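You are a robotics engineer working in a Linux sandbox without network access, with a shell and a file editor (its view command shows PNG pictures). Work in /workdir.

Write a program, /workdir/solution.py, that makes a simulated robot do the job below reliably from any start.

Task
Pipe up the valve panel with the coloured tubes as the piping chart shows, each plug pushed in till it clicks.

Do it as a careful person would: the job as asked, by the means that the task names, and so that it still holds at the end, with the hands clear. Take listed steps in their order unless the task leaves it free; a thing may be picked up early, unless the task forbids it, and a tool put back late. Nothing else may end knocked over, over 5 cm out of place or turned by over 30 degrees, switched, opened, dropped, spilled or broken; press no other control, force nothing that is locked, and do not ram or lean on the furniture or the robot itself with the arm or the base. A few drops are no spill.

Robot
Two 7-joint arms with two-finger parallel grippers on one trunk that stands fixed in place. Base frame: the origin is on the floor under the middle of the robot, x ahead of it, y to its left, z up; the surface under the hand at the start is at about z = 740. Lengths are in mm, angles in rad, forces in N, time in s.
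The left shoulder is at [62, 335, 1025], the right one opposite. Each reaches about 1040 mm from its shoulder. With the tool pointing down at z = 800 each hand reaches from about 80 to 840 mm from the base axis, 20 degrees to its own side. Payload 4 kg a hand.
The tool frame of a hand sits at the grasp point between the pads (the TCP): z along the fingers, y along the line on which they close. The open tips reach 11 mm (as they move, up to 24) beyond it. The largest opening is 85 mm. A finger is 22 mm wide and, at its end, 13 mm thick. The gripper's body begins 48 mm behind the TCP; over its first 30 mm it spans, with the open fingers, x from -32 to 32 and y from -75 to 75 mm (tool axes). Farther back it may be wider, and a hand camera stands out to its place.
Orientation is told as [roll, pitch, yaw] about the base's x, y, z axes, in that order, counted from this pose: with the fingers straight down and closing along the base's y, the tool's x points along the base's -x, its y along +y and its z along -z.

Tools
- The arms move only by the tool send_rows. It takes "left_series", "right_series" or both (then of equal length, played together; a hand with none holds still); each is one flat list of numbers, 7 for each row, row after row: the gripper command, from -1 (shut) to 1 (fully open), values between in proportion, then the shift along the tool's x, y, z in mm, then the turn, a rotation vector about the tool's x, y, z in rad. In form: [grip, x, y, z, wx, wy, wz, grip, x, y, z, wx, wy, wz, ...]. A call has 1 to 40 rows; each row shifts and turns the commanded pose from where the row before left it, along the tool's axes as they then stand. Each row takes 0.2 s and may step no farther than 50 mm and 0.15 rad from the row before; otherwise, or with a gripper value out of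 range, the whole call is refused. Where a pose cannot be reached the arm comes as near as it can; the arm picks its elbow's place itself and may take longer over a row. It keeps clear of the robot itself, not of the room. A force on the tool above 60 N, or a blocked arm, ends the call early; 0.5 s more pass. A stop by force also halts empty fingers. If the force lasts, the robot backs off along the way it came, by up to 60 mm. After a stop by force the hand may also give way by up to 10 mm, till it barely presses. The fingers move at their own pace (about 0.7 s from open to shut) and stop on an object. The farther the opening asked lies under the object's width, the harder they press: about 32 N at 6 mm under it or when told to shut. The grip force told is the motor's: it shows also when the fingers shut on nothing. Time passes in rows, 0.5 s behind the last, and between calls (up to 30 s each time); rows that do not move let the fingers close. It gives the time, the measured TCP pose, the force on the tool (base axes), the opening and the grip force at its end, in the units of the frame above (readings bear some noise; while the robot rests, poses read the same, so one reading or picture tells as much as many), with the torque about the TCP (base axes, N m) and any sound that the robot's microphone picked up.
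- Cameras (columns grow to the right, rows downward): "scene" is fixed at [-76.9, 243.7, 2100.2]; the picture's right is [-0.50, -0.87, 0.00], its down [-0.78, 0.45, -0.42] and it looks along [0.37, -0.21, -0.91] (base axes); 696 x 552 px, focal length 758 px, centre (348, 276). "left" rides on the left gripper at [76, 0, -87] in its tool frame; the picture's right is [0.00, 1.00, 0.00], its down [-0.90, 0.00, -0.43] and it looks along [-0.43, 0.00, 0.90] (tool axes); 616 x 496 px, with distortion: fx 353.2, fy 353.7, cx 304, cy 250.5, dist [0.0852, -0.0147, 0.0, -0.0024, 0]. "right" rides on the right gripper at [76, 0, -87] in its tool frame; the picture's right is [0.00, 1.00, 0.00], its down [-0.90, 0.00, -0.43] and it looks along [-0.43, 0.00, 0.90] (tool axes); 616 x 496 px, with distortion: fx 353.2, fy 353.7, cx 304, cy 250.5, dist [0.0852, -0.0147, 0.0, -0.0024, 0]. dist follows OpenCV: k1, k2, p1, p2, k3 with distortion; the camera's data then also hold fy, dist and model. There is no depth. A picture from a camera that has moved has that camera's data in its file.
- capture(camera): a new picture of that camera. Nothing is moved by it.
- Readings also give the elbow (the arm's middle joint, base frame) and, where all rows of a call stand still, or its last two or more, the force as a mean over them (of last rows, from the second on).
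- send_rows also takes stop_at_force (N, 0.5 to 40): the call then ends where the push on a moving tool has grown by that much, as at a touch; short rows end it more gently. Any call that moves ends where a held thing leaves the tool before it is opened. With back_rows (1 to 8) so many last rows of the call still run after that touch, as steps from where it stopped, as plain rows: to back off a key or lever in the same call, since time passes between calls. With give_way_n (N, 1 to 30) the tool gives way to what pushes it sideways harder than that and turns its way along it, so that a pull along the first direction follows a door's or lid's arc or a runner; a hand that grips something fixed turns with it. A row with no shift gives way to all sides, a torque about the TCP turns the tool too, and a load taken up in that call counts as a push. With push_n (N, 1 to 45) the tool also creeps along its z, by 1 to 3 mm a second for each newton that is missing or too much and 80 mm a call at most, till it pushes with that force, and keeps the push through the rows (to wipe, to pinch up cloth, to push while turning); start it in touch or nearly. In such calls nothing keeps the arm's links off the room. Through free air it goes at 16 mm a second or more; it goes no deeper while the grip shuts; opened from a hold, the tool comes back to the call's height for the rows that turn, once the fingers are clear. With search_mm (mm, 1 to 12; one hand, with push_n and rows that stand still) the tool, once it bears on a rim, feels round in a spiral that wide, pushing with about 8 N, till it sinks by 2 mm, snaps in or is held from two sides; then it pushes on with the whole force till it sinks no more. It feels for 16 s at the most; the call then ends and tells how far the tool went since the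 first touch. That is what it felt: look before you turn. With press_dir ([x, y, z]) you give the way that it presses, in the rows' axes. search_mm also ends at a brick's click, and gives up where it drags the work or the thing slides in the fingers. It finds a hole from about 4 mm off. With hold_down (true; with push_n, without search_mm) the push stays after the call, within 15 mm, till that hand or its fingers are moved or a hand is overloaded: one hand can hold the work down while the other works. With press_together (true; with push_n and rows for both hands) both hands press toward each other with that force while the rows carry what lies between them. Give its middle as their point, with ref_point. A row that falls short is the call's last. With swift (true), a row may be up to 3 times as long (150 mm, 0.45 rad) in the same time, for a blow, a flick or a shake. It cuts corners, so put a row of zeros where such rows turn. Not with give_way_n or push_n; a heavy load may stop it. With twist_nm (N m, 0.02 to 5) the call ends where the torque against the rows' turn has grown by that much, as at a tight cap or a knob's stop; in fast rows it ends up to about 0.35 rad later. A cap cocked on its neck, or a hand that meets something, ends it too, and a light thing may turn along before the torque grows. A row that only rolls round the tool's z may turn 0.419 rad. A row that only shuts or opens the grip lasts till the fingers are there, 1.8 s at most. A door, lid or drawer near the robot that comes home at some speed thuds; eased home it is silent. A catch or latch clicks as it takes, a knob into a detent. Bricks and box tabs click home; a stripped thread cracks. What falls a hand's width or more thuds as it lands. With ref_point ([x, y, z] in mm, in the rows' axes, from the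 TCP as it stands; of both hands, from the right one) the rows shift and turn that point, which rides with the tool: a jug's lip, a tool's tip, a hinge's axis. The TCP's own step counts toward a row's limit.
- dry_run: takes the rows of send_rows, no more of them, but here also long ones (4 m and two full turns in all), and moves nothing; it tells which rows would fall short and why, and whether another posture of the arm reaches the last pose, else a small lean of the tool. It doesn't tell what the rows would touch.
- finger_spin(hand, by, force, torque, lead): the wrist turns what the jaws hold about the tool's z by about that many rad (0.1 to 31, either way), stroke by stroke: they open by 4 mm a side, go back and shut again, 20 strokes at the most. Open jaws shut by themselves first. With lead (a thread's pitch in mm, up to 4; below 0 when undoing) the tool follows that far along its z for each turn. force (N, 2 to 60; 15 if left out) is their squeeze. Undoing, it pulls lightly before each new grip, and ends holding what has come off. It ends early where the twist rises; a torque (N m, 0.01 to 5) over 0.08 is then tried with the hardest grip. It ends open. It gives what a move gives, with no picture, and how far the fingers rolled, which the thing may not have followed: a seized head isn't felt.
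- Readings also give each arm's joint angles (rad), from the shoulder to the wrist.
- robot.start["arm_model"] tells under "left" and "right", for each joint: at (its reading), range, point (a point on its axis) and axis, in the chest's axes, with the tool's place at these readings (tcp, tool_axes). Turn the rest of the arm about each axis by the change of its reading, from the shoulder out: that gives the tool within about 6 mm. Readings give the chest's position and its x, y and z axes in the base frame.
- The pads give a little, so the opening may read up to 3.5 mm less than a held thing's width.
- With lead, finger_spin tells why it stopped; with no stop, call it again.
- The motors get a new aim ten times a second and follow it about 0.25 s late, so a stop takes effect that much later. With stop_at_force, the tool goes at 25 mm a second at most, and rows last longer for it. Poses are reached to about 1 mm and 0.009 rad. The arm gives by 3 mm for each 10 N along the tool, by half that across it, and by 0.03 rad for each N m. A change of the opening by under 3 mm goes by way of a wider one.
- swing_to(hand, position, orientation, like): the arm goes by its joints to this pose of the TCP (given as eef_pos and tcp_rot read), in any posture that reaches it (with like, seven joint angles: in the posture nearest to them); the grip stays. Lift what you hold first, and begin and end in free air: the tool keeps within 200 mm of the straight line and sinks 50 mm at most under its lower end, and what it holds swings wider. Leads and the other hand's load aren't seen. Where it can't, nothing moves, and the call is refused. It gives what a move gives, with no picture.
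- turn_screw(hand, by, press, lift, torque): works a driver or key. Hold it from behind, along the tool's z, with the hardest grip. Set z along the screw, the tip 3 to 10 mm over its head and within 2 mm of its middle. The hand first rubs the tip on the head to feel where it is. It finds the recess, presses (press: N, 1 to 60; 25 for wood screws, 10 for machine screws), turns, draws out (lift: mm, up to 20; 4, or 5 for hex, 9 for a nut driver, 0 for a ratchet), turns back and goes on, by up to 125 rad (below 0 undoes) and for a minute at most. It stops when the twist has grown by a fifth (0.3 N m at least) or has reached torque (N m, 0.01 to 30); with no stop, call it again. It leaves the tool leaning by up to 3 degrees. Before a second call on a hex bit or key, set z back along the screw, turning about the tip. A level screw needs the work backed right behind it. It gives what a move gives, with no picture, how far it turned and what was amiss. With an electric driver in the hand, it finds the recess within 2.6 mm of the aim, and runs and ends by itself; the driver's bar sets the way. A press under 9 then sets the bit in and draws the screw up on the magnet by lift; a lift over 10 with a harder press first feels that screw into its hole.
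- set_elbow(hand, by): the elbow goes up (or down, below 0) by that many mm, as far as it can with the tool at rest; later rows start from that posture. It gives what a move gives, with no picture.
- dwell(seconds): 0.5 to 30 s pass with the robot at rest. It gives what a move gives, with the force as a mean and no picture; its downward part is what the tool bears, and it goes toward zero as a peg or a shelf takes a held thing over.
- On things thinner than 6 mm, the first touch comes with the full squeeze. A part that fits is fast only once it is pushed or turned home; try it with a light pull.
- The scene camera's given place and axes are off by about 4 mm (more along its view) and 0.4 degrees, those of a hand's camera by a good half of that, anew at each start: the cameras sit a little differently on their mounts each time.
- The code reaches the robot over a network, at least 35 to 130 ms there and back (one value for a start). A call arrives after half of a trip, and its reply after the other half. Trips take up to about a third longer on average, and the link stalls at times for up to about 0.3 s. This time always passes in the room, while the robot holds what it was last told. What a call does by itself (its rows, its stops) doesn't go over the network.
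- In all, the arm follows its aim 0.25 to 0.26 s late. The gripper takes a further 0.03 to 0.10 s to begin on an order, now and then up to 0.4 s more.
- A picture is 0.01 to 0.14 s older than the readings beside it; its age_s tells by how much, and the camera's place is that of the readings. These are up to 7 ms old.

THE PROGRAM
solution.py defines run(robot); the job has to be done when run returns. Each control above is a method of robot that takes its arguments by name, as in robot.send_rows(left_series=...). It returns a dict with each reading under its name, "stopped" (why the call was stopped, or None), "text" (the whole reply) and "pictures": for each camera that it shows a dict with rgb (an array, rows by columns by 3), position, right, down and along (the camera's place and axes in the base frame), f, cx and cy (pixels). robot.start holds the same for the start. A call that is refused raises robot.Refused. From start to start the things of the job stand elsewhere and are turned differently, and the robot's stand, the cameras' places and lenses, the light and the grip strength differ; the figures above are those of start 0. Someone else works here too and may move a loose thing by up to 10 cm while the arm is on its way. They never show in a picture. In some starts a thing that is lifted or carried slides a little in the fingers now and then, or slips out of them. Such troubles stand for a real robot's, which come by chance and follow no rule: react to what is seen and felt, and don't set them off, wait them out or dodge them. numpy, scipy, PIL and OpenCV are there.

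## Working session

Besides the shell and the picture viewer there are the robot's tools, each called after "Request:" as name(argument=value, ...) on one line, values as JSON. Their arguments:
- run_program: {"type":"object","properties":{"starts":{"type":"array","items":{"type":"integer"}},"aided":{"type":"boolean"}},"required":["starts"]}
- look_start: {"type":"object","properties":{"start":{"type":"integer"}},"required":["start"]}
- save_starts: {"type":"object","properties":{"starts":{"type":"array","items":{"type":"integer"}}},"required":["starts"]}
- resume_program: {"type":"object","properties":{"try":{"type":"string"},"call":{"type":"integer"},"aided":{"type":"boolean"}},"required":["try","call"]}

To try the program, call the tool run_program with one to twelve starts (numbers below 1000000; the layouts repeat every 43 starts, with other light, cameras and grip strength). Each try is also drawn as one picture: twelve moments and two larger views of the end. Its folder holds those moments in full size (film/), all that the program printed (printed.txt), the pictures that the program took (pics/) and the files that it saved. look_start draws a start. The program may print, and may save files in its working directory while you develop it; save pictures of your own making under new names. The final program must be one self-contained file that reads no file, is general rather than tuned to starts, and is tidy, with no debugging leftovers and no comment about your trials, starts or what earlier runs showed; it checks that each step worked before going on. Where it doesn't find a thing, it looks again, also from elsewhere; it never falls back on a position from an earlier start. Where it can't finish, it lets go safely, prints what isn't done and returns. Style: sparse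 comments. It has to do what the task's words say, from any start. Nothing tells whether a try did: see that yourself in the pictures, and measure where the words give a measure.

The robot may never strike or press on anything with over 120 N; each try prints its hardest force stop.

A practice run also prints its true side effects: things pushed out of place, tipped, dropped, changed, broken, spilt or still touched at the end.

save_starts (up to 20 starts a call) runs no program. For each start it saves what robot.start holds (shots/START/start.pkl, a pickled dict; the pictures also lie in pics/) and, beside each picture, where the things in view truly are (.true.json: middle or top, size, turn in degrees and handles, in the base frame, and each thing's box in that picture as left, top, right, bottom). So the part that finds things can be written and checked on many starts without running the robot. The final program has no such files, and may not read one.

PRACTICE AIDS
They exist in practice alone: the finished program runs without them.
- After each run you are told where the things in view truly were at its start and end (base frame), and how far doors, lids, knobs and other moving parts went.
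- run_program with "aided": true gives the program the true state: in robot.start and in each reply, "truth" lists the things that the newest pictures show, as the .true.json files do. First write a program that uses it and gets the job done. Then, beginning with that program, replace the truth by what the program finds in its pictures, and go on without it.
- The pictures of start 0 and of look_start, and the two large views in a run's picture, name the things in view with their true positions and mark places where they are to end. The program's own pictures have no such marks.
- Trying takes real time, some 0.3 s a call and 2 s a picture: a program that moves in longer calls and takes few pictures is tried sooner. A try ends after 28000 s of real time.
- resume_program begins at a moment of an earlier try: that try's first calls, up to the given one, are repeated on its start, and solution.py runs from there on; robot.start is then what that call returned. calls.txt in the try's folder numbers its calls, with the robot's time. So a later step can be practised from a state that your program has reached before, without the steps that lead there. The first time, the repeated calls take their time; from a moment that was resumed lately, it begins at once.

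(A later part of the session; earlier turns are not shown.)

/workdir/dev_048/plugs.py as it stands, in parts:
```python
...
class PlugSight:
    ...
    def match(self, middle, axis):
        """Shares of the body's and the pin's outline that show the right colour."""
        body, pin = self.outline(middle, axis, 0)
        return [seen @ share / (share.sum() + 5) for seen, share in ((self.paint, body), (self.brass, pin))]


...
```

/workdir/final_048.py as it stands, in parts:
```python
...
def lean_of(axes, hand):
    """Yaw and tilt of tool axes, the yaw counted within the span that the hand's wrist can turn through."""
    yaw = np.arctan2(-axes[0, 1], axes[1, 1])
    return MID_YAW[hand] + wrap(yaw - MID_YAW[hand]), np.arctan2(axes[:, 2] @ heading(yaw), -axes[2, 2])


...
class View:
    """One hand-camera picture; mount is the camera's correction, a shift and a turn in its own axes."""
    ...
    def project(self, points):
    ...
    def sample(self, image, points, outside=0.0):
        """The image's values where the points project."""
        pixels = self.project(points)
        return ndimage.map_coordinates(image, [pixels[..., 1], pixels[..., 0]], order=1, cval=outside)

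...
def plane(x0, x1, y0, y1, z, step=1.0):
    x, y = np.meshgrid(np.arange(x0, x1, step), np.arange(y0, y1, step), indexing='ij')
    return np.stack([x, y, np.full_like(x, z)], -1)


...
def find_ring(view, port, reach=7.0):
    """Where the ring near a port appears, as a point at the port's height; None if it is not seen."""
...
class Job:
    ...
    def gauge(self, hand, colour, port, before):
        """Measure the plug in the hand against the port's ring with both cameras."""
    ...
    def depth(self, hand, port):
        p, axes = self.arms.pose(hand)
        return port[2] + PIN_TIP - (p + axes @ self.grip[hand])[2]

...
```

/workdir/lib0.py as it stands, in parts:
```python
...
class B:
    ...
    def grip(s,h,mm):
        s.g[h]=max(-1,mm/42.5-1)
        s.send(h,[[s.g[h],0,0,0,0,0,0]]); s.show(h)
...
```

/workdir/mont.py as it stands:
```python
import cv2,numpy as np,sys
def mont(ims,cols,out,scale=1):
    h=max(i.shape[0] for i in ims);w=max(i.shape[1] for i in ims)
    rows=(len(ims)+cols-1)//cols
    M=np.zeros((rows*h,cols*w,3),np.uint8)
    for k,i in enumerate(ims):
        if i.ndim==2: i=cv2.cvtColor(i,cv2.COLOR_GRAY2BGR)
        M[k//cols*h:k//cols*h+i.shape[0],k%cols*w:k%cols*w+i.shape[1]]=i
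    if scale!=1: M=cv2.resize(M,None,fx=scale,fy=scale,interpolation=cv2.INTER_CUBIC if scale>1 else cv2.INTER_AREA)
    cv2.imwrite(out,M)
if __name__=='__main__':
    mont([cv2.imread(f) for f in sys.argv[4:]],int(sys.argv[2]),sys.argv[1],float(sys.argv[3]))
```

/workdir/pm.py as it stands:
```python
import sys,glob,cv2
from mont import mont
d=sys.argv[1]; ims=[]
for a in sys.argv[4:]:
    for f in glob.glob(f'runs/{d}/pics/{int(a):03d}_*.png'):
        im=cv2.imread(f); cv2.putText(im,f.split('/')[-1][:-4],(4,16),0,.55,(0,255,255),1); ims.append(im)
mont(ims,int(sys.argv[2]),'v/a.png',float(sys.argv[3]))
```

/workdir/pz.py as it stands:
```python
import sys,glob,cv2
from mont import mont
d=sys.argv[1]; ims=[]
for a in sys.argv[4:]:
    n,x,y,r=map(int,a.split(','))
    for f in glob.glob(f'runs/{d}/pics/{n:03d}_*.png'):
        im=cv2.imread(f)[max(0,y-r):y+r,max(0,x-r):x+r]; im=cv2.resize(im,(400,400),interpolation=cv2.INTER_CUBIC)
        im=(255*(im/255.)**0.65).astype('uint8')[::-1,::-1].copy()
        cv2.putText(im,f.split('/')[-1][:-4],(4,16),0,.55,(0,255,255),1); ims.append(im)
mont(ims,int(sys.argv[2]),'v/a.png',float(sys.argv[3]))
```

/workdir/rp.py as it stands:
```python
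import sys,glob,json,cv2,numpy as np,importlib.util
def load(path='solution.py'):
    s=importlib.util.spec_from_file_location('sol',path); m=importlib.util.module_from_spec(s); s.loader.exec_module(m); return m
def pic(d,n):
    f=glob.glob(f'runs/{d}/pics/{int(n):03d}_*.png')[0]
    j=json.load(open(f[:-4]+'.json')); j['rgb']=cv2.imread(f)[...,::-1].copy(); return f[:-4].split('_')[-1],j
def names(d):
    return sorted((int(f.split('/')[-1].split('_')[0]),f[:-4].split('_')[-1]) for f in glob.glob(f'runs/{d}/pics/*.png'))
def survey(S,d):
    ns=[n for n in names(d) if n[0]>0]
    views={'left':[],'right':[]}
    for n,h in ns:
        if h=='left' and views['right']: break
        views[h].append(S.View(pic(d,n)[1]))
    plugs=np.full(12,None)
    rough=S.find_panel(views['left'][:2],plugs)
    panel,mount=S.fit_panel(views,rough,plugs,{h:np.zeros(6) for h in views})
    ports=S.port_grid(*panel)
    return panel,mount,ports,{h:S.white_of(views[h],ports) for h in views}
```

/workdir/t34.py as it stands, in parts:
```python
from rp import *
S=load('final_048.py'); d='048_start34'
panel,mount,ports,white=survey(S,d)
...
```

```bash
cd /workdir; cat > t34b.py <<'E'
from rp import *
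import sys
S=load('final_048.py'); d=sys.argv[1]
panel,mount,ports,white=survey(S,d)
CAMAX=np.column_stack([[0,1,0],[-0.90,0,-0.43],[-0.43,0,0.90]]); u,_,v=np.linalg.svd(CAMAX); CAMAX=u@v
def tool(p):
    V=S.View(p); axes=V.given[1]@CAMAX.T; return V.given[0]-axes@S.CAMERA,axes
class A:
    def rest(s): pass
    def pose(s,h): return s.p
    def opening(s,h): return 13
J=S.Job.__new__(S.Job); J.arms=A(); J.mount=mount; J.white=white; J.ports=ports
hand=sys.argv[2]; colour=sys.argv[3]; port=ports[int(sys.argv[4]),int(sys.argv[5])]
J.grip={hand:S.TABLE_GRIP if hand=='left' else S.AIR_GRIP}; J.pin={hand:S.PIN}
h,p=pic(d,sys.argv[6]); before=S.View(p,mount[h],white[h])
for n in map(int,sys.argv[7:]):
    P=dict([pic(d,n),pic(d,n+1)]); J.arms.p=tool(P[hand])
    J.view=lambda c:S.View(P[c],mount[c],white[c])
    try: e=J.gauge(hand,colour,port,before)
    except Exception as x: e=repr(x)
    g=J.grip[hand]; pin=J.pin[hand]; p,axes=J.arms.p
    print(n,'err',e,'grip',g.round(1),'turn',round(np.degrees(np.arctan2(pin[0],pin[2]))-45),'clear',round((g+7.5*pin-[11,0,24])@pin,1),'depth',round(J.depth(hand,port),1),'tip',(p+axes@(g+20.5*pin)-port).round(1),'tool',(p-port).round(1),np.degrees(S.lean_of(axes,hand)).round(1))
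E
python3 t34b.py 048_start34 left red 1 4 263 267 272 292 298 303 317 322 336 355;  ls runs/048_start34/pics | grep png | sed 's/.png//' | sort -n | awk -F_ '$1>100 && $1<200' | tr '\n' ' '; python3 t34b.py 048_start34 left red 1 5 132 136
```

```text
267 err 4.9298800486552485 grip [-4.7 -2.  25.8] turn 0 clear -2.3 depth -17.8 tip [ 0.5 -4.9 17.8] tool [-1.7 16.5 53.2] [-78.6  44.9]
272 err 0.5629796787109773 grip [-4.9 -0.9 25.8] turn 0 clear -2.5 depth -8.6 tip [-0.6  0.1  8.6] tool [-3.8 21.8 43.7] [-78.7  45.3]
292 err 3.8443086454652047 grip [-4.1 -1.4 25.1] turn 0 clear -2.4 depth 10.1 tip [ -1.2   3.7 -10.1] tool [-4.3 24.1 25.2] [-78.4  45. ]
298 err 2.3405701610472462 grip [-4.5  2.1 26.8] turn 0 clear -1.5 depth -10.6 tip [ 2.2 -0.8 10.6] tool [-4.2 20.6 46.8] [-79.   45.2]
303 err 1.268727627857869 grip [-4.9  2.5 26.8] turn 0 clear -1.7 depth -8.5 tip [ 1.2 -0.2  8.5] tool [-5.7 20.9 44.7] [-78.5  44.6]
317 err 2.868744503188254 grip [-4.9  2.6 28.4] turn 0 clear -0.7 depth -13.8 tip [-1.5 -2.5 13.8] tool [-8.6 20.1 50.9] [-78.5  45. ]
322 err 0.574790378575303 grip [-5.1  2.6 27.4] turn 0 clear -1.5 depth -9.4 tip [0.3 0.5 9.4] tool [-6.8 22.5 45.6] [-78.5  45. ]
336 err 2.5309997572986043 grip [-4.6  3.5 28.1] turn 0 clear -0.6 depth -15.2 tip [ 1.  -2.3 15.2] tool [-7.  19.8 52.3] [-78.5  45.2]
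355 err 0.9968533180007847 grip [-4.8  3.4 28.1] turn 0 clear -0.8 depth 12.0 tip [  0.4   0.9 -12. ] tool [-7.9 23.1 24.9] [-78.4  45.2]
104_left 105_right 110_left 111_right 113_left 114_right 119_right 132_right 136_left 137_right 163_left 168_right 169_left 197_left 136 err 1.6969824219785505 grip [ 0.4  0.  26.8] turn 0 clear 2.0 depth -14.6 tip [-1.5  0.7 14.6] tool [-5.1 18.7 54.5] [-78.9  44.5]
```

```bash
cd /workdir; for f in runs/0[34]*/log.txt; do n=$(grep -cE 'INSERT [a-z]* \[\]' $f); [ $n -gt 0 ] && echo $f $n; done; cat runs/04[3-7]*/log.txt | grep '^gauge tip' | python3 -c "
import sys,re,numpy as np
L=[]
for l in sys.stdin:
    m=re.findall(r'\[([^\]]*)\]',l); tip=eval(m[0]); g=eval(m[1]); L.append(list(g)+[tip[2]])
L=np.array(L); c=(L[:,0]+L[:,2]-35)*.7071+7.5
print(len(L),np.percentile(c,[0,1,2,5,10,50,90,100]).round(1)); print(L[c<0.8].round(1))"
```

```text
runs/039_start29/log.txt 1
runs/042_start26/log.txt 2
runs/043_start26/log.txt 1
runs/043_start56/log.txt 1
runs/044_start65/log.txt 16
runs/044_start71/log.txt 2
runs/044_start73/log.txt 1
runs/046_start98/log.txt 5
291 [-16.  -13.4 -13.1  -4.   -0.5   2.3   4.8   8.2]
[[ -0.2  -0.7  25.5  15.4]
 [ -1.5   1.2  26.4   8.6]
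 [ -0.1   2.3  25.2  15.3]
 [ -2.2   0.1  25.   16.4]
 [ -0.9  -1.1  26.   15.5]
 [ -0.9  -1.4  25.5  16.6]
 [  0.7   0.8  23.   15.3]
 [  1.2   0.9  23.5   9.6]
 [  0.9  -1.1  24.2  17.5]
 [ -5.8   0.8  23.6  21. ]
 [ -5.1   0.7  22.4   9.4]
 [ -5.1   0.5  21.4  13.1]
 [ -5.    0.4  21.5  12.7]
 [ -5.2   1.2  20.8  13.3]
 [  0.3   1.4  17.4  15.5]
 [ -1.    1.1  23.5  18.6]
 [  0.8  -0.8  24.6  15.5]
 [ -0.2  -1.   25.   11. ]
 [  1.7  -4.3  22.   -5.4]
 [ -0.7  -2.4  24.4  15.6]
 [ -1.8  -1.6  22.8  10.5]
 [ -1.1  -1.5  22.5  12.6]
 [ -0.7  -2.   23.1  11.7]
 [ -1.7  -1.1  25.5  14.1]
 [ -1.5  -1.6  25.4   8.6]
 [ -1.4   0.2  26.   14.8]
 [ -2.1   0.6  27.1   9.6]
 [ -4.9  -4.1  24.7  20.7]
 [ -4.8  -5.9  25.1  15.6]
 [ -4.9 -10.   26.   13.6]
 [ -1.2   1.4  23.   18. ]
 [ -2.4   1.   22.8   9.4]
 [ -2.    1.9  26.5  17. ]
 [ -1.    0.8  26.4  -8. ]
 [ -1.9  -0.8  27.3   8.6]
 [ -0.7   1.9  25.9  15.7]
 [ -0.9   3.   24.7   9.9]
 [ -1.4  -0.6  24.3  17.3]
 [ -1.7   0.8  25.6  -7.7]
 [  0.2  -0.7  23.7  16.2]
 [ -0.5  -0.4  23.6   8.7]
 [ -0.3   0.8  25.8  13.9]
 [  0.2   2.4  25.    9.7]
 [ -1.4   0.2  25.5  15.1]
 [ -2.7   0.5  25.5   9.6]
 [  2.6  -0.5  22.7  17.7]
 [  2.3   0.1  22.4  13.4]
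 [ -0.9   0.8  26.    9.5]
 [ -0.7   1.9  25.4  15.7]
 [ -1.2   0.9  25.6  16.2]
 [  0.9   1.5  23.3  16. ]
 [  0.1   0.6  23.5   9.7]
 [ -8.4   1.3  20.8  -0.4]
 [ -8.7   2.5  15.   16.4]
 [ -9.5   3.   15.   11.4]
 [ -9.2   2.5  15.1  12.8]
 [ -8.3   2.2  13.7  14.4]
 [ -9.4   1.6  13.9  15.1]
 [ -9.8   1.7  15.2  14.3]
 [ -9.3   1.3  15.   13.8]
 [-16.1   0.7  17.8  19.4]
 [ -0.7   0.5  25.1  16.8]
 [ -1.    0.9  25.2  10. ]
 [ -0.2   0.8  25.2  15.2]
 [ -1.3   0.9  25.6  16. ]
 [  0.6  -0.1  24.8   9. ]
 [ -1.5   0.2  25.5  15. ]
 [ -2.   -0.2  26.8  16.2]]
```

```bash
cd /workdir; for r in 039_start29 042_start26 043_start26 043_start56 044_start71 044_start73; do echo "## $r"; grep -v '^pic' runs/$r/log.txt | sed 's/ q \[[^]]*\] ez [0-9]*//' | grep -v '^   tip' | grep -B4 -A9 -E 'INSERT [a-z]* \[\]' | cut -c1-150 | head -34; done
```

```text
## 039_start29
  t620.7 l [629.2, 184.0, 831.1] [-80, 45] F [-0.5, 0.0, -0.7] o 14.6
  t622.5 l [629.5, 183.0, 823.8] [-80, 46] F [0.26, -1.06, 1.96] o 14.6
  t623.9 l [629.6, 183.2, 823.7] [-80, 46] F [-0.5, -0.34, 5.7] o 14.6
  t625.2 l [629.5, 183.1, 823.6] [-80, 46] F [-1.3, 1.38, 10.21] o 14.6
INSERT left []
  t626.4 l [625.6, 182.8, 823.9] [-80, 45] F [0.04, -0.19, -0.03] o 14.6
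  t628.0 l [625.7, 182.2, 849.8] [-80, 45] F [0.1, 0.0, -0.6] o 14.6
  t628.8 l [630.6, 182.9, 834.1] [-80, 45] F [0.3, -0.5, -1.4] o 14.6
  t629.8 l [630.4, 183.0, 834.3] [-80, 45] F [0.02, 0.0, -0.14] o 14.6
gauge tip [3.7, -0.22, 11.53] grip [-1.86, 0.74, 24.94] turn -11 [[-0.1, -0.3, 1], [-1.3, -0.1, 8]] [0.72, 0.79, 0.17, 0.32] 
  t631.5 l [626.5, 185.2, 832.7] [-80, 45] F [-0.4, 0.1, 0.1] o 14.6
  t632.6 l [626.4, 185.3, 832.3] [-80, 45] F [0.04, 0.08, -0.29] o 14.6
gauge tip [-0.32, 0.78, 9.02] grip [-2.49, 0.23, 26.23] turn -15 [[0.6, -2.7, 1], [-1.3, -0.1, 8]] [0.73, 0.8, 0.15, 0.57] 
  t634.4 l [627.7, 182.6, 833.2] [-80, 45] F [1.0, 0.9, -0.5] o 14.6
## 042_start26
  t1099.8 l [581.2, -100.5, 828.8] [-85, 32] F [-0.59, 0.73, 3.11] o 14.9
  t1101.2 l [581.4, -100.6, 828.7] [-85, 32] F [-1.55, 1.11, 5.71] o 14.9
  t1102.5 l [581.5, -100.8, 828.6] [-84, 33] F [-0.86, 1.07, 8.8] o 14.9
  t1103.9 l [581.2, -101.2, 827.6] [-85, 33] F [-1.02, 0.9, 10.65] o 14.9
INSERT left []
  t1105.2 l [579.6, -98.5, 827.1] [-85, 32] F [1.19, -0.76, 3.12] o 14.9
  t1106.8 l [578.3, -98.8, 851.2] [-85, 32] F [-0.9, -0.6, 0.0] o 14.9
  t1107.7 l [579.8, -99.6, 841.6] [-84, 32] F [-0.7, -0.1, 0.4] o 14.9
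  t1108.8 l [579.7, -99.5, 841.7] [-85, 32] F [-0.35, -0.4, -0.08] o 14.9
gauge tip [-0.45, 5.24, 11.69] grip [1.89, 2.25, 26.6] turn 2 [[0.5, -0.2, 1], [-1.6, 0.2, 1]] [0.62, 0.82, 0.0, 0.56] 
  t1110.4 l [582.4, -105.3, 839.1] [-85, 32] F [0.8, -0.2, 0.3] o 14.9
  t1111.5 l [582.3, -105.4, 839.6] [-84, 32] F [0.11, 0.1, -0.03] o 14.9
gauge tip [0.77, -0.01, 9.03] grip [2.41, 1.03, 26.8] turn -7 [[-0.5, 1.5, 1], [-1.6, 0.6, 1]] [0.58, 0.75, 0.0, 0.57] 
  t1113.1 l [582.3, -105.3, 839.6] [-84, 32] F [0.4, 0.2, 0.7] o 14.9
--
  t1124.6 l [581.6, -105.7, 820.9] [-84, 33] F [-1.3, 0.91, 13.81] o 14.9
  t1126.0 l [581.7, -105.7, 820.8] [-85, 33] F [-1.88, 1.59, 16.65] o 14.9
  t1127.4 l [581.5, -105.6, 820.6] [-85, 33] F [-0.76, 0.86, 18.12] o 14.9
  t1128.8 l [581.9, -106.4, 821.1] [-85, 33] F [-0.58, 0.41, 20.27] o 14.9
INSERT left []
  t1130.0 l [581.3, -103.0, 821.6] [-84, 32] F [4.35, -1.83, 4.28] o 15.2
  t1131.1 l [581.3, -103.0, 821.7] [-84, 32] F [4.3, -1.74, 3.58] o 15.2
gauge tip [1.94, -8.18, -4.58] grip [0.01, 1.56, 25.81] turn -38 [[0.4, 1.3, 1], [0.6, 2.5, 1]] [0.7, 0.0, 0.0, 0.0] 
SETBACK t1131 the plug sits askew in the hand [15.2, 12.9]
  t1135.2 l [582.2, -104.3, 1036.0] [-85, 32] F [-1.0, 0.1, -0.4] o 15.2
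  t1135.2 r [462.2, -17.0, 1040.5] [-25, 45] F [-0.3, 0.1, -0.4] o 12.9
  t1136.4 l [582.3, -104.3, 1036.1] [-85, 32] F [0.35, 0.13, -0.2] o 23.4
  t1138.7 l [577.6, -66.3, 1095.8] [-85, 32] F [0.8, 0.0, 0.4] o 23.4
  t1139.5 l [577.6, -66.5, 1095.6] [-85, 32] F [-0.14, 0.33, 0.29] o 23.4
## 043_start26
  t869.2 l [600.8, 123.1, 825.5] [-84, 45] F [0.25, -0.35, 0.24] o 14.9
  t870.6 l [601.0, 123.1, 825.3] [-84, 45] F [-0.82, 0.53, 4.88] o 14.9
  t872.0 l [601.2, 122.8, 825.2] [-85, 46] F [0.09, 1.0, 7.55] o 14.9
  t873.4 l [601.2, 122.9, 825.0] [-85, 46] F [-0.35, 0.67, 10.42] o 14.9
INSERT left []
  t874.6 l [598.7, 124.9, 824.7] [-85, 45] F [-0.24, -0.04, -0.19] o 14.9
  t876.2 l [601.2, 124.4, 851.0] [-85, 45] F [0.2, 1.0, -0.1] o 14.9
  t877.1 l [598.5, 124.0, 837.4] [-84, 45] F [-0.6, -0.1, 0.0] o 14.9
  t878.2 l [598.2, 124.1, 838.4] [-84, 45] F [-0.03, 0.0, -0.38] o 14.9
gauge tip [-2.33, -0.13, 11.94] grip [1.51, -1.26, 26.76] turn 0 [[-1.4, 0.8, 1], [1.6, -2.0, 5]] [0.89, 0.81, 0.01, 0.73] 
  t879.7 l [601.2, 124.7, 834.8] [-84, 45] F [1.2, 0.6, 0.6] o 14.9
  t880.8 l [599.7, 123.8, 835.1] [-84, 45] F [-0.06, -0.14, -0.27] o 14.9
gauge tip [1.5, -0.75, 8.89] grip [0.82, 0.86, 27.02] turn -5 [[-0.0, 0.7, 1], [1.6, -2.0, 5]] [0.86, 0.77, 0.0, 0.61] 
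  t882.5 l [600.7, 124.1, 834.9] [-85, 45] F [0.6, -0.5, 0.3] o 14.9
## 043_start56
  t193.4 r [483.1, -173.0, 827.8] [-22, 45] F [-0.01, -0.05, -0.14] o 13.1
  t194.8 r [482.9, -172.1, 826.4] [-22, 45] F [-0.25, -0.04, 2.54] o 13.1
  t196.2 r [483.0, -171.9, 826.2] [-22, 45] F [-2.03, -0.61, 8.23] o 13.1
  t197.6 r [482.7, -171.9, 826.0] [-22, 46] F [0.23, -0.12, 11.12] o 13.1
INSERT right []
  t198.8 r [481.0, -174.4, 827.4] [-22, 45] F [-0.3, 0.1, 0.33] o 13.1
  t200.4 r [481.9, -174.1, 852.6] [-22, 45] F [-0.2, -0.5, -0.3] o 13.1
  t201.4 r [485.2, -173.5, 839.3] [-22, 45] F [-0.6, -0.4, 0.4] o 13.1
  t202.5 l [440.6, -39.3, 913.3] [-77, 45] F [0.18, 0.08, -0.13] o 23.7
gauge tip [1.84, -0.17, 12.47] grip [2.24, -0.98, 26.7] turn 0 [[-2.9, 2.3, 1], [1.2, -0.4, 1]] [0.91, 0.71, 0.52, 0.69] 
  t203.9 r [483.3, -174.0, 834.5] [-22, 45] F [0.5, -0.9, 0.6] o 13.1
  t205.7 r [484.8, -173.4, 827.3] [-22, 45] F [-0.06, 0.08, 0.08] o 13.1
  t207.2 r [483.3, -173.8, 825.3] [-22, 45] F [0.45, -1.07, 2.33] o 13.1
  t208.6 r [484.1, -175.2, 823.4] [-22, 45] F [1.73, -1.9, 2.4] o 13.1
## 044_start71
  t181.8 l [638.2, -225.3, 822.8] [-82, 46] F [0.39, 0.56, 12.96] o 14.0
  t183.2 l [638.3, -225.3, 822.3] [-82, 46] F [-1.35, 1.4, 15.78] o 14.0
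  t184.6 l [637.5, -223.7, 824.3] [-82, 46] F [-1.14, 1.21, 17.57] o 14.0
  t186.1 l [637.5, -223.6, 824.2] [-83, 47] F [-2.53, 2.44, 21.03] o 14.0
INSERT left []
  t187.3 l [634.4, -220.2, 822.9] [-82, 45] F [2.51, -1.33, 5.75] o 13.4
  t188.4 l [634.4, -220.2, 822.9] [-82, 45] F [2.55, -1.99, 5.97] o 13.4
gauge tip [2.77, 4.74, 0.15] grip [2.09, -1.69, 24.51] turn -28 [[1.2, -4.1, 1], [0.8, 0.5, 5]] [0.79, 0.0, 0.0, 0.0] 
  t192.8 l [630.6, -220.8, 842.8] [-82, 45] F [-0.4, -0.3, -0.3] o 13.2
  t195.5 l [634.3, -241.2, 842.7] [-82, 20] F [0.0, -0.6, -0.4] o 13.2
  t196.6 l [634.4, -241.3, 842.6] [-82, 20] F [0.23, -0.19, -0.27] o 13.2
gauge tip [0.83, -0.42, 6.39] grip [1.87, -1.57, 30.92] turn -24 [[0.4, -0.8, 1], [0.8, 0.5, 5]] [0.94, 0.24, 0.72, 0.66] 
NOREACH left [634.0, -243.0, 846.0] [-82.0, 17.0] left hand would fall short: row 1 (row 1: joint 4 at its end (1 is at the shoulder); short by 4.0 mm
SETBACK t197 a move did not get there [13.2, 13.2]
--
  t701.4 l [633.1, -175.7, 818.7] [-82, 46] F [-0.66, 0.9, 13.36] o 13.1
  t702.8 l [632.2, -175.8, 818.5] [-82, 46] F [0.1, 0.12, 15.05] o 13.1
  t704.2 l [634.1, -176.2, 816.3] [-82, 46] F [-1.45, 0.7, 17.52] o 13.1
  t705.7 l [632.6, -175.7, 815.3] [-82, 46] F [-2.3, 1.93, 19.88] o 13.1
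INSERT left []
  t706.9 l [631.8, -175.3, 815.0] [-82, 46] F [6.7, -7.26, 1.94] o 13.1
  t708.0 l [631.8, -175.2, 815.1] [-82, 46] F [7.0, -7.5, 2.08] o 13.1
gauge tip [1.17, -6.37, -8.04] grip [-0.96, 0.76, 26.44] turn -18 [[-1.0, -2.0, 1], [-1.4, 1.5, 7]] [0.73, 0.0, 0.0, 0.0] 
  t710.3 l [627.1, -175.0, 820.7] [-82, 45] F [7.4, -9.2, -13.7] o 13.1
  t712.7 l [633.1, -179.5, 859.6] [-82, 28] F [0.6, 0.1, 0.1] o 13.1
SETBACK t713 a move did not get there [13.1, 12.8]
  t716.0 l [634.1, -182.2, 1040.0] [-82, 28] F [-0.1, 0.0, -0.3] o 13.1
  t716.0 r [509.5, -101.4, 1042.2] [-22, 45] F [0.7, -0.8, -0.4] o 12.8
  t717.0 r [509.5, -101.4, 1042.1] [-22, 45] F [-0.15, 0.17, 0.17] o 24.1
## 044_start73
  t806.2 l [628.2, -44.7, 818.1] [-83, 46] F [-0.08, -0.32, 12.98] o 12.7
  t807.6 l [628.0, -44.6, 816.6] [-83, 46] F [-2.28, 1.22, 16.19] o 12.7
  t809.0 l [627.9, -44.6, 816.1] [-83, 46] F [-0.73, 1.34, 18.14] o 12.7
  t810.3 l [628.0, -45.0, 816.5] [-83, 46] F [-0.2, 0.39, 20.08] o 12.7
INSERT left []
  t811.5 l [628.3, -44.7, 814.8] [-83, 46] F [6.48, -5.94, 2.17] o 12.7
  t812.6 l [628.3, -44.7, 814.8] [-83, 46] F [6.66, -5.56, 2.02] o 12.7
gauge tip [1.92, -5.04, -7.73] grip [-1.74, 0.75, 25.62] turn -14 [[-0.2, -0.5, 1], [-2.7, 0.2, 7]] [0.76, 0.01, 0.0, 0.0] 
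  t814.8 l [623.6, -42.5, 837.3] [-83, 45] F [0.1, 0.2, -1.2] o 13.2
  t816.8 l [628.9, -48.9, 840.3] [-83, 31] F [-0.3, -0.8, 0.2] o 13.2
  t817.9 l [628.9, -48.8, 840.4] [-83, 31] F [-0.04, -0.23, -0.05] o 13.2
gauge tip [-0.27, 6.84, 11.61] grip [1.2, 0.79, 25.76] turn -3 [[-0.2, -0.2, 1], [-2.8, 0.2, 7]] [0.95, 0.83, 0.54, 0.76] 
  t820.4 l [628.3, -47.7, 836.4] [-83, 41] F [-0.4, -0.3, -0.3] o 13.2
  t821.5 l [628.4, -47.8, 836.6] [-83, 41] F [-0.16, 0.15, -0.04] o 13.2
```

```bash
cd /workdir; cat runs/04[2-7]*/log.txt | grep -E '^(touch|close|pinch|gauge|SETBACK|INSERT)' | awk '/^close/{if(s)print s; s=""; g=0} /^touch/{if(!g)s=s" "$2} /^pinch/{s=""} /^gauge/{if(!g){match($0,/grip \[[^]]*\]/); s=s" | "substr($0,RSTART,RLENGTH)}; g=1} /^SETBACK/{s=s" SB"} /^INSERT.*\[\]/{s=s" NOCLICK"}' | awk '{if($1>2.2||$1<-2.5)print}' | cut -c1-120; sed -n 176,200p runs/048_start34/calls.txt | tr '\n' ';'; python3 pm.py 048_start34 3 1 213 220 267
```

```text
 SB
 2.49 | grip [-1.02, 1.12, 23.48] SB
 3.29 3.29 3.29 SB | grip [-1.06, 0.47, 29.1]
176 230.3 s dwell;177 230.4 s capture;178 230.7 s dry_run;179 230.8 s dry_run;180 233.8 s send_rows;181 235.0 s dwell;182 235.1 s capture;183 236.6 s dry_run;184 236.8 s dry_run;185 236.9 s dry_run;186 237.1 s dry_run;187 242.6 s send_rows;188 243.7 s dwell;189 243.8 s capture;190 244.2 s dry_run;191 246.4 s send_rows;192 248.3 s send_rows;193 249.1 s send_rows;194 250.2 s send_rows;195 250.3 s dry_run;196 250.5 s dry_run;197 254.5 s send_rows;198 254.7 s dry_run;199 254.8 s dry_run;200 259.4 s send_rows;
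```

View /workdir/v/a.png

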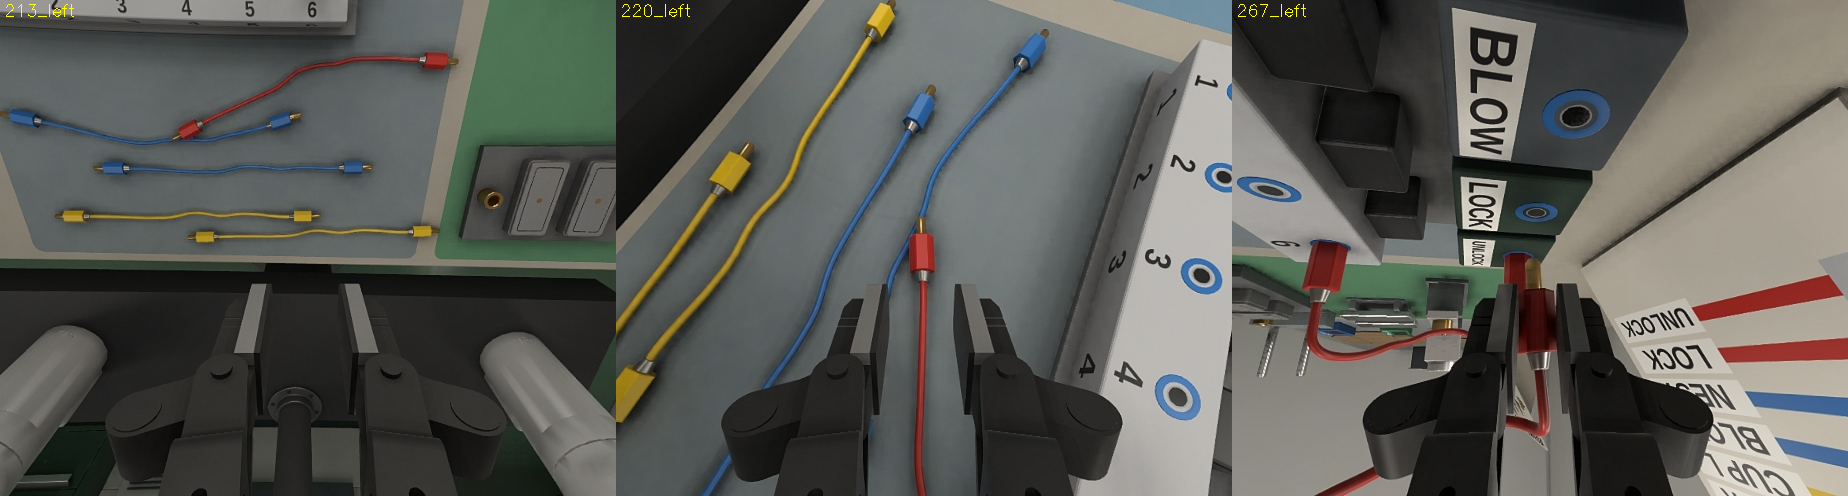

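```bash
cd /workdir; cat runs/048_start32/printed.txt;  ls runs/048_start32/pics | grep png | sed 's/.png//' | sort -n | awk -F_ '$1>480' | tr '\n' ' ' | sed 's/_left/l/g;s/_right/r/g'
```

```text
yellow tube, attempt 1: the plug does not click in
all six tubes have clicked in at both ends
481r 492r 496l 497r 522l 526r 527l 531r 532l 559l 565l 572l 587l 588r 593l 594r 596l 597r 601r 612r 616l 617r 641l 645r 646l 674l 679l 686l 702l 703r 707l 708r 710l 711r 715r 727r 731l 732r 736l 737r 749l 750r 762l 763r 775l 776r 789l 790r 802l 803r 842l 847l 854l 871l 872r 895l 896r 898l 899r 922l 923r 925l 926r 932r 946r 950l 951r 975l 979r 980l 984r 985l 
```

```bash
cd /workdir; python3 t34b.py 048_start32 left yellow 1 0 727 731 736 749 762 775 789 802;  python3 pz.py 048_start32 4 1 731,304,270,70 732,260,230,70 736,304,270,70 737,260,230,70 749,304,270,70 750,260,230,70 775,304,270,70 776,260,230,70 802,304,270,70 803,260,230,70 950,304,270,70 951,260,230,70
```

```text
731 err 2.877375722165277 grip [ 1.9 -1.9 27.6] turn 0 clear 3.6 depth -13.0 tip [-2.9 -0.2 13. ] tool [-3.6 17.9 54.4] [-80.8  44.8]
736 err 1.514894495398763 grip [ 2.  -1.1 28.4] turn 0 clear 4.2 depth -8.2 tip [-1.1 -1.1  8.2] tool [-3.2 17.9 50. ] [-80.1  45.5]
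749 err 0.895342123336452 grip [ 2.3 -1.3 27.7] turn 0 clear 4.0 depth -13.5 tip [-0.8  0.3 13.5] tool [-2.6 18.5 55.1] [-80.6  45.2]
762 err 2.236680936325735 grip [ 3.  -0.8 26.9] turn 0 clear 3.8 depth -14.0 tip [-2.2 -0.6 14. ] tool [-4.2 16.3 55.6] [-80.4  45.2]
775 err 0.4474267500414961 grip [ 1.6 -2.1 29. ] turn 0 clear 4.4 depth -11.0 tip [-0.2  0.4 11. ] tool [-1.2 20.  53.1] [-80.6  45.2]
789 err 1.249308649949902 grip [ 2.  -1.8 26.8] turn 0 clear 3.1 depth -13.0 tip [-1.2  0.2 13. ] tool [-2.3 17.8 53.9] [-80.5  45. ]
802 err 0.8990727011810561 grip [ 2.5 -2.4 26.2] turn 0 clear 3.0 depth -12.9 tip [ 0.8  0.5 12.9] tool [ 0.7 17.4 53.7] [-80.6  44.8]
```

View /workdir/v/a.png

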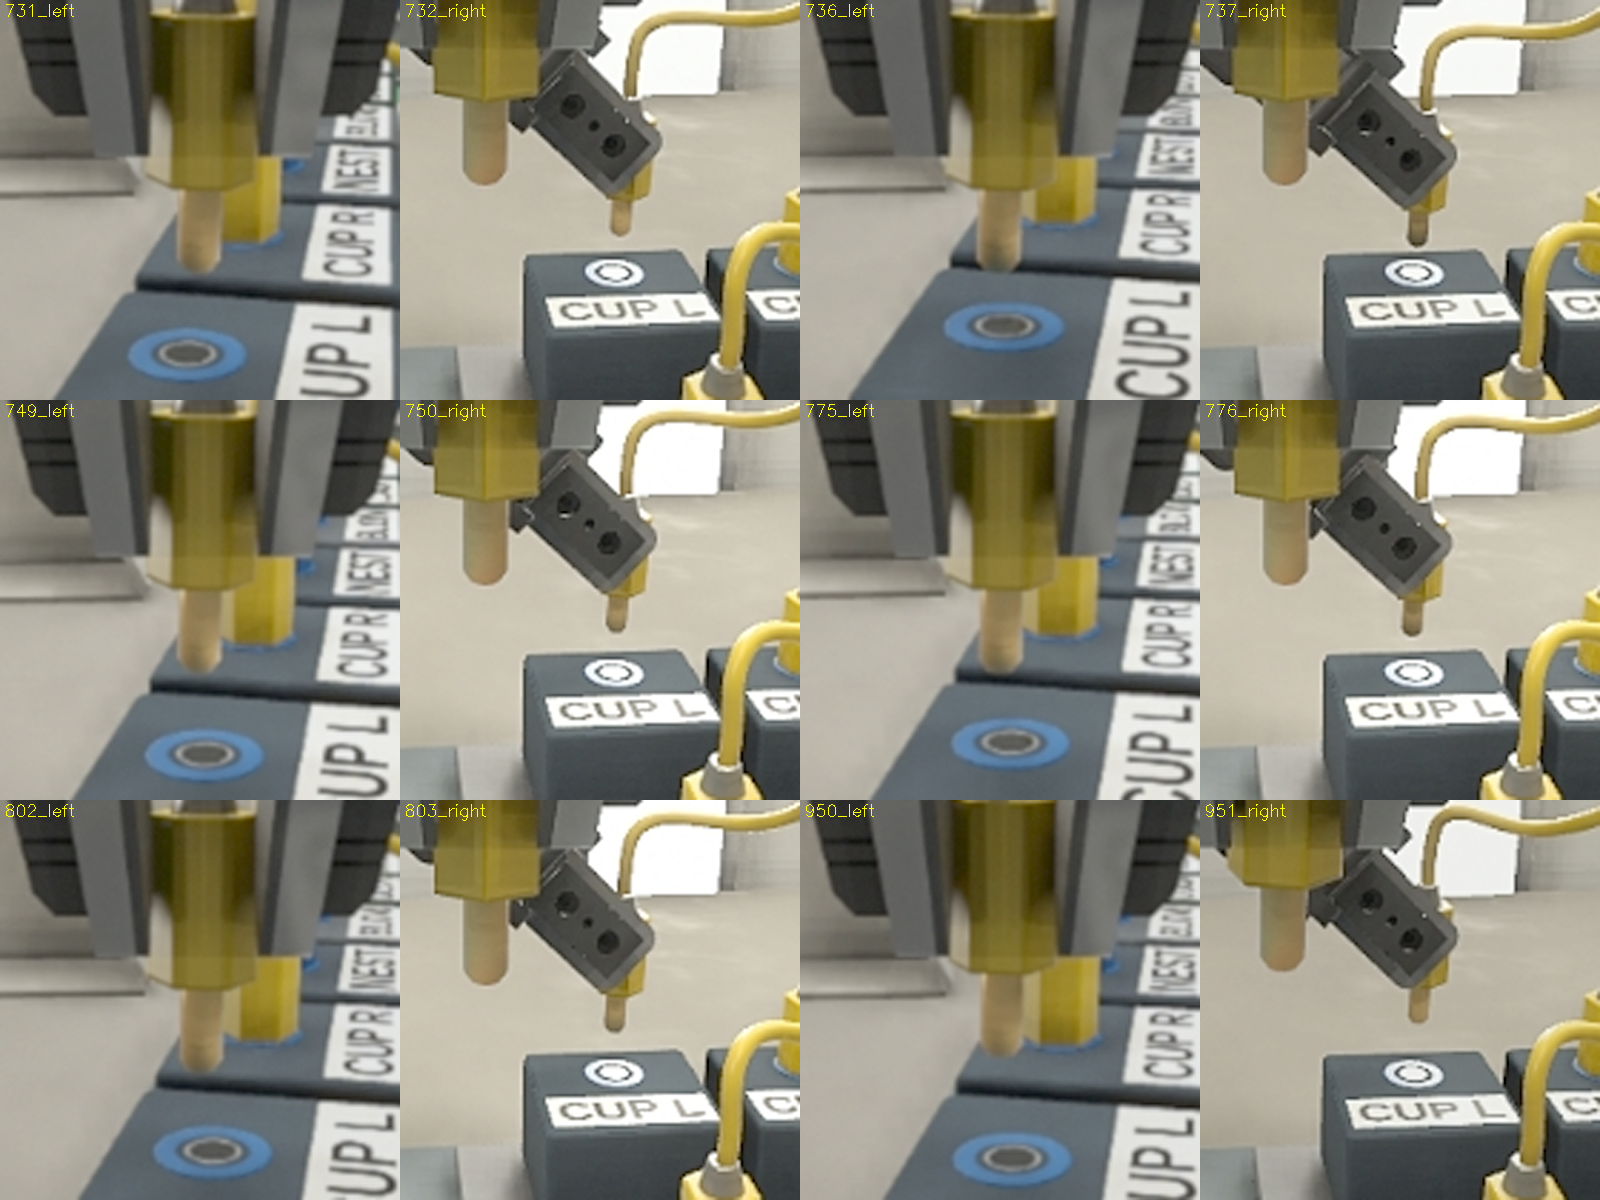

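```bash
cd /workdir; python3 - <<'E'
import re
L=[l.split() for l in open('runs/048_start32/calls.txt')]
caps=[i for i,l in enumerate(L) if l[3]=='capture']
from rp import *
ns=[n for n in names('048_start32') if n[0]>0]
print(len(caps),len(ns))
m={n[0]:c for n,c in zip(ns,caps)}
for a,b in ((731,790),(950,985)):
    print(' '.join(f'{l[1]}:{l[3][:3]}' for l in L[m[a]:m[b]]))
E
cat > t32.py <<'E'
from rp import *
S=load('final_048.py'); d='048_start32'
panel,mount,ports,white=survey(S,d)
print(panel)
for n in (731,732,736,737,749,750,762,763,775,776,950,951):
    h,p=pic(d,n); v=S.View(p,mount[h],white[h]); port=ports[1,0]
    print(n,h,[None if r is None else (r-q)[:2].round(1).tolist() for q in ports[np.linalg.norm(ports-port,axis=2)<120] for r in [S.find_ring(v,q)]])
E
python3 t32.py; python3 t34b.py 048_start32 left yellow 1 0 946 950
```

```text
143 143
812.0:cap 812.0:cap 812.7:dry 813.5:sen 814.6:dwe 814.6:cap 814.7:cap 815.5:dry 816.2:sen 818.0:sen 819.4:sen 820.8:sen 822.1:sen 823.3:sen 824.9:sen 824.9:dry 825.7:sen 826.7:dwe 826.8:cap 826.9:cap 827.6:dry 828.4:sen 830.1:sen 831.5:sen 832.9:sen 834.3:sen 835.4:sen 837.0:sen 837.0:dry 837.9:sen 839.0:dwe 839.0:cap 839.1:cap 839.7:dry 840.5:sen 842.2:sen 843.6:sen 845.0:sen 846.4:sen 847.5:sen 849.1:sen 849.1:dry 849.9:sen 851.0:dwe 851.0:cap 851.1:cap 851.9:dry 852.8:sen 854.6:sen 856.0:sen 857.4:sen 858.9:sen 860.0:sen 861.6:sen 861.7:dry 862.5:sen 863.5:dwe 863.6:cap
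1012.3:cap 1012.4:cap 1013.0:dry 1013.8:sen 1015.6:sen 1016.9:sen 1018.3:sen 1019.7:sen 1021.0:sen 1022.4:sen 1023.8:sen 1025.1:sen 1026.5:sen 1027.9:sen 1029.0:sen 1030.4:sen 1030.5:dry 1032.5:sen 1032.5:dry 1034.5:sen 1034.5:dry 1036.9:sen 1037.0:dry 1039.6:sen 1040.6:dwe 1040.7:cap 1040.8:dry 1042.7:sen 1043.8:dwe 1043.8:cap 1043.9:cap 1044.5:dry 1045.2:sen 1046.3:dwe 1046.3:cap
[ 5.88169903e+02  8.85822752e+00 -9.23664168e-03]
731 left [None, [1.2, 1.8], [0.6, 1.2], None, None]
732 right [None, [-1.1, -0.1], None, None, [1.2, -1.5]]
736 left [None, [-0.4, -0.0], [-0.6, -0.2], [-1.8, 3.3], [-2.5, -4.2]]
737 right [None, [-1.1, -0.1], None, [4.1, 3.7], [1.2, -1.6]]
749 left [None, [-0.4, -0.4], [0.0, -0.5], [-1.6, 2.9], None]
750 right [None, [-1.1, -0.1], None, None, [1.2, -1.5]]
762 left [None, [-1.6, -2.0], [-1.0, -1.9], [-2.7, 0.6], None]
763 right [None, [-1.1, -0.1], None, None, [1.2, -1.5]]
775 left [None, [0.6, 1.2], [0.4, 1.3], [-0.7, 5.2], None]
776 right [None, [-1.1, -0.2], None, [4.3, 3.9], [1.3, -1.7]]
950 left [None, [2.1, 1.8], [1.2, 1.1], [0.2, 5.0], None]
951 right [None, [-0.0, -0.3], None, None, [2.6, -2.2]]
950 err 1.0049139598892385 grip [ 0.7 -2.  26. ] turn 0 clear 1.6 depth -15.4 tip [ 1.  -0.  15.4] tool [-0.  17.7 55. ] [-80.5  44.6]
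```

```bash
cd /workdir; cat > t32b.py <<'E'
from rp import *
from mont import mont
S=load('final_048.py'); d='048_start32'
panel,mount,ports,white=survey(S,d)
ims=[]
for n in (736,737,749,750,762,763,950,951):
    h,p=pic(d,n); v=S.View(p,mount[h],white[h]); port=ports[1,0]
    if h=='left': c=S.find_ring(v,port)
    else:
        g=S.plane(port[0]-14,port[0]+14,port[1]-14,port[1]+14,port[2],0.25); w=v.sample(v.rgb.min(2),g); w=(w>170)*1.0
        w=S.ndimage.binary_fill_holes(w)*1.0; c=(g*w[...,None]).sum((0,1))/w.sum()
    print(n,(c-port).round(1))
    a=v.project(c+np.outer([0,9,13,40],[0,0,1])); u=a[2].astype(int); Z=6; r=36
    im=cv2.resize(p['rgb'][u[1]-r:u[1]+r,u[0]-r:u[0]+r,::-1].copy(),None,fx=Z,fy=Z,interpolation=cv2.INTER_CUBIC)
    q=((a-u+r+.5)*Z).astype(int); cv2.line(im,tuple(q[0].tolist()),tuple(q[-1].tolist()),(0,0,255),1)
    for k in q: cv2.circle(im,tuple(k.tolist()),2,(0,0,255),-1)
    ims.append(im[::-1,::-1].copy())
mont(ims,4,'v/a.png')
E
python3 t32b.py
```

```text
736 [-0.6 -0.2 -0. ]
737 [-0.6 -0.7  0. ]
749 [ 0.  -0.5  0. ]
750 [-0.6 -0.5  0. ]
762 [-1.  -1.9  0. ]
763 [-1.  -0.3  0. ]
950 [1.2 1.1 0. ]
951 [ 0.2 -0.3  0. ]
```

View /workdir/v/a.png

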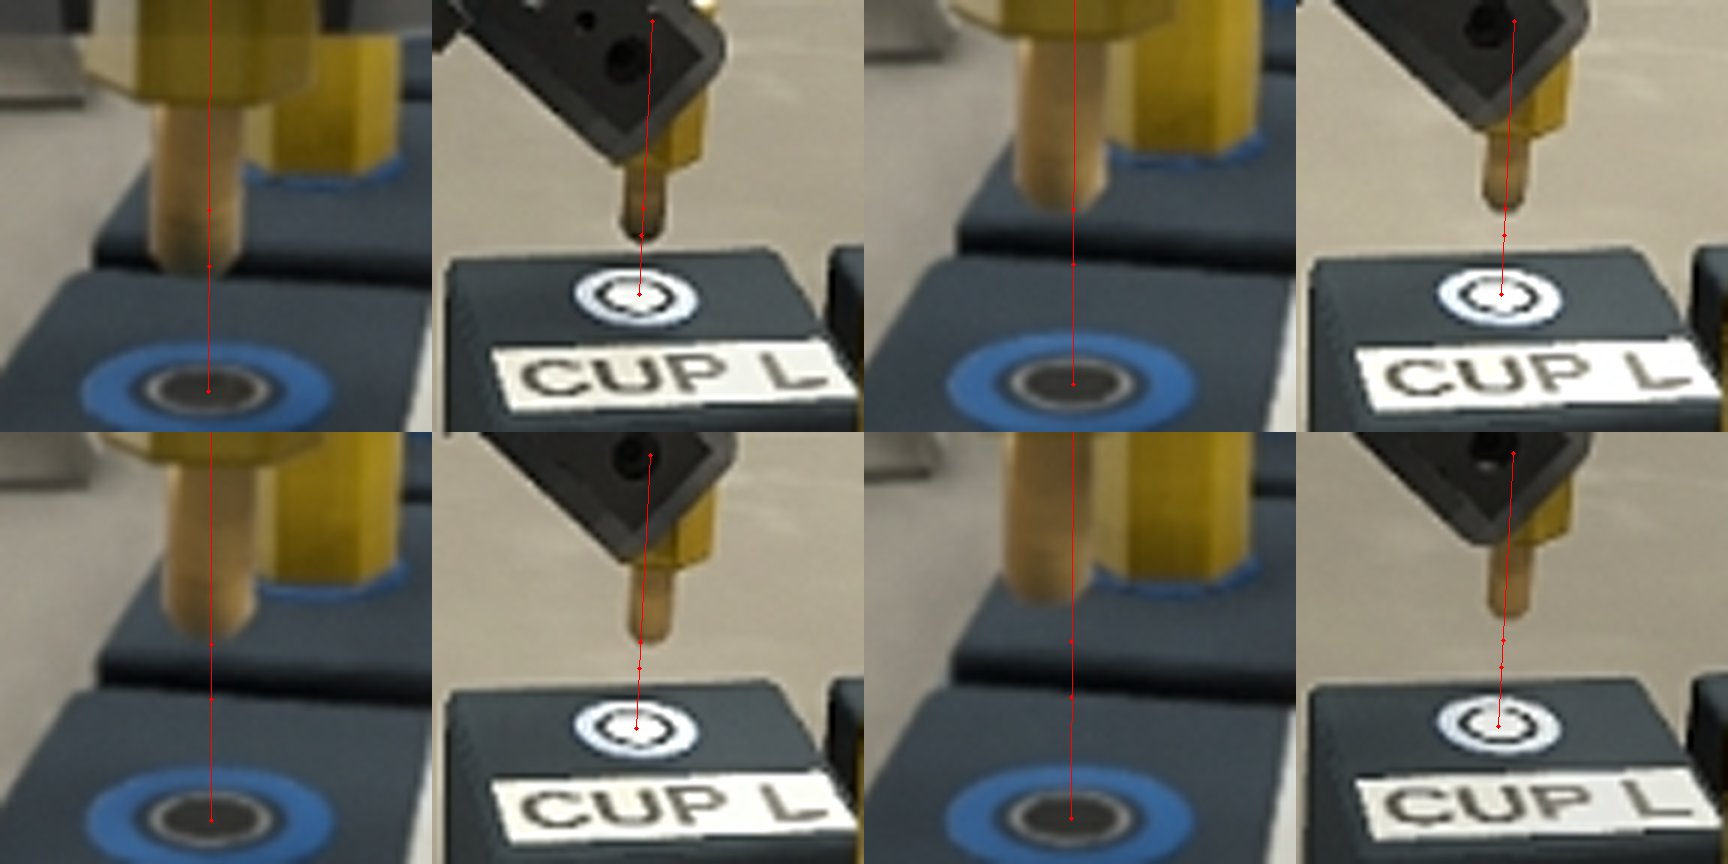

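```bash
cd /workdir; cat > bias.py <<'E'
import re,glob,sys,numpy as np,collections
for f in sorted(glob.glob(sys.argv[1])):
    tube=None; D=collections.defaultdict(list); last={}
    for l in open(f):
        if l.startswith('=== TUBE'): tube=l.split()[2]; hand='l'
        elif l.startswith('INSERT left [\'snap'): hand='r'
        elif l.startswith('  t'):
            m=re.match(r'\s*t\S+ (.) \[[^]]*\] \[(-?\d+),',l); last[m[1]]=int(m[2])
        elif l.startswith('gauge tip') and tube:
            g=eval(re.search(r'grip (\[[^]]*\])',l)[1]); s=re.search(r'(\[\[.*?\]\])',l)
            if not s: continue
            s=eval(s[1])[0]; yaw=np.radians(last[hand]); D[hand,tube].append(g[1]+s[0]*-np.sin(yaw)+s[1]*np.cos(yaw))
    print(f.split('/')[1],' | '.join(' '.join('%5.1f'%np.median(D[h,t]) if D[h,t] else '     ' for t in '653412') for h in 'lr'))
E
python3 bias.py 'runs/04[2-7]*/log.txt'
```

```text
042_start26         1.9  -0.1  -1.2             |         0.0  -1.1   0.7            
043_start26  -1.0  -0.4  -0.2  -1.0  -1.6  -1.7 |  -0.8  -2.0  -2.0  -1.3  -1.3   1.7
043_start54  -0.8   1.9  -0.4   2.1   0.8  -1.2 |  -0.4   1.5   1.5   1.6   1.7   1.2
043_start56   0.2  -0.2  -1.2   0.5   0.3  -0.9 |  -0.2   0.8   0.0  -1.1   0.2   0.2
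043_start69  -3.3  -1.5   0.6  -0.5  -0.7  -2.6 |  -0.2   2.7   1.8   0.8   0.4   1.5
044_start65   0.2  -0.5   1.7  -2.6  -1.8  -2.0 |   0.2  -3.0  -1.5  -0.9  -0.7  -2.0
044_start70  -2.3   0.4   1.9  -0.8   0.7   0.9 |  -0.3  -2.8   1.7   1.2   1.8   0.9
044_start71  -1.2  -0.5   0.3   0.9   1.4  -1.3 |  -0.6        -0.4  -1.3   0.9      
044_start73   1.8   0.5   0.5   1.0   1.1       |   1.0  -0.6  -0.7   1.0   1.3      
045_start88  -0.0  -0.8  -0.5  -0.9   0.2   0.7 |   0.3   1.3   1.0  -0.9   2.1   0.7
045_start93   0.8   0.8   1.8  -0.2   0.6   0.7 |  -1.9  -0.4  -1.8  -0.7  -1.6   1.1
045_start98   1.1  -0.1   0.5   1.1  -0.4   0.6 |  -0.2  -0.9   0.1  -0.7  -2.0      
046_start98                                 1.8 |                                 0.8
047_start49   0.0  -0.3   1.4   1.5   1.1   1.2 |  -1.4  -0.0  -2.4  -1.2  -1.2   0.5
047_start55  -0.0  -1.6  -1.3  -0.9  -0.9  -1.1 |   1.8   0.2   1.0  -0.4   2.1   1.0
047_start66  -1.3  -0.2   2.5   2.0   0.2  -1.1 |   1.4  -0.9   2.5  -0.6  -0.7  -0.3
```

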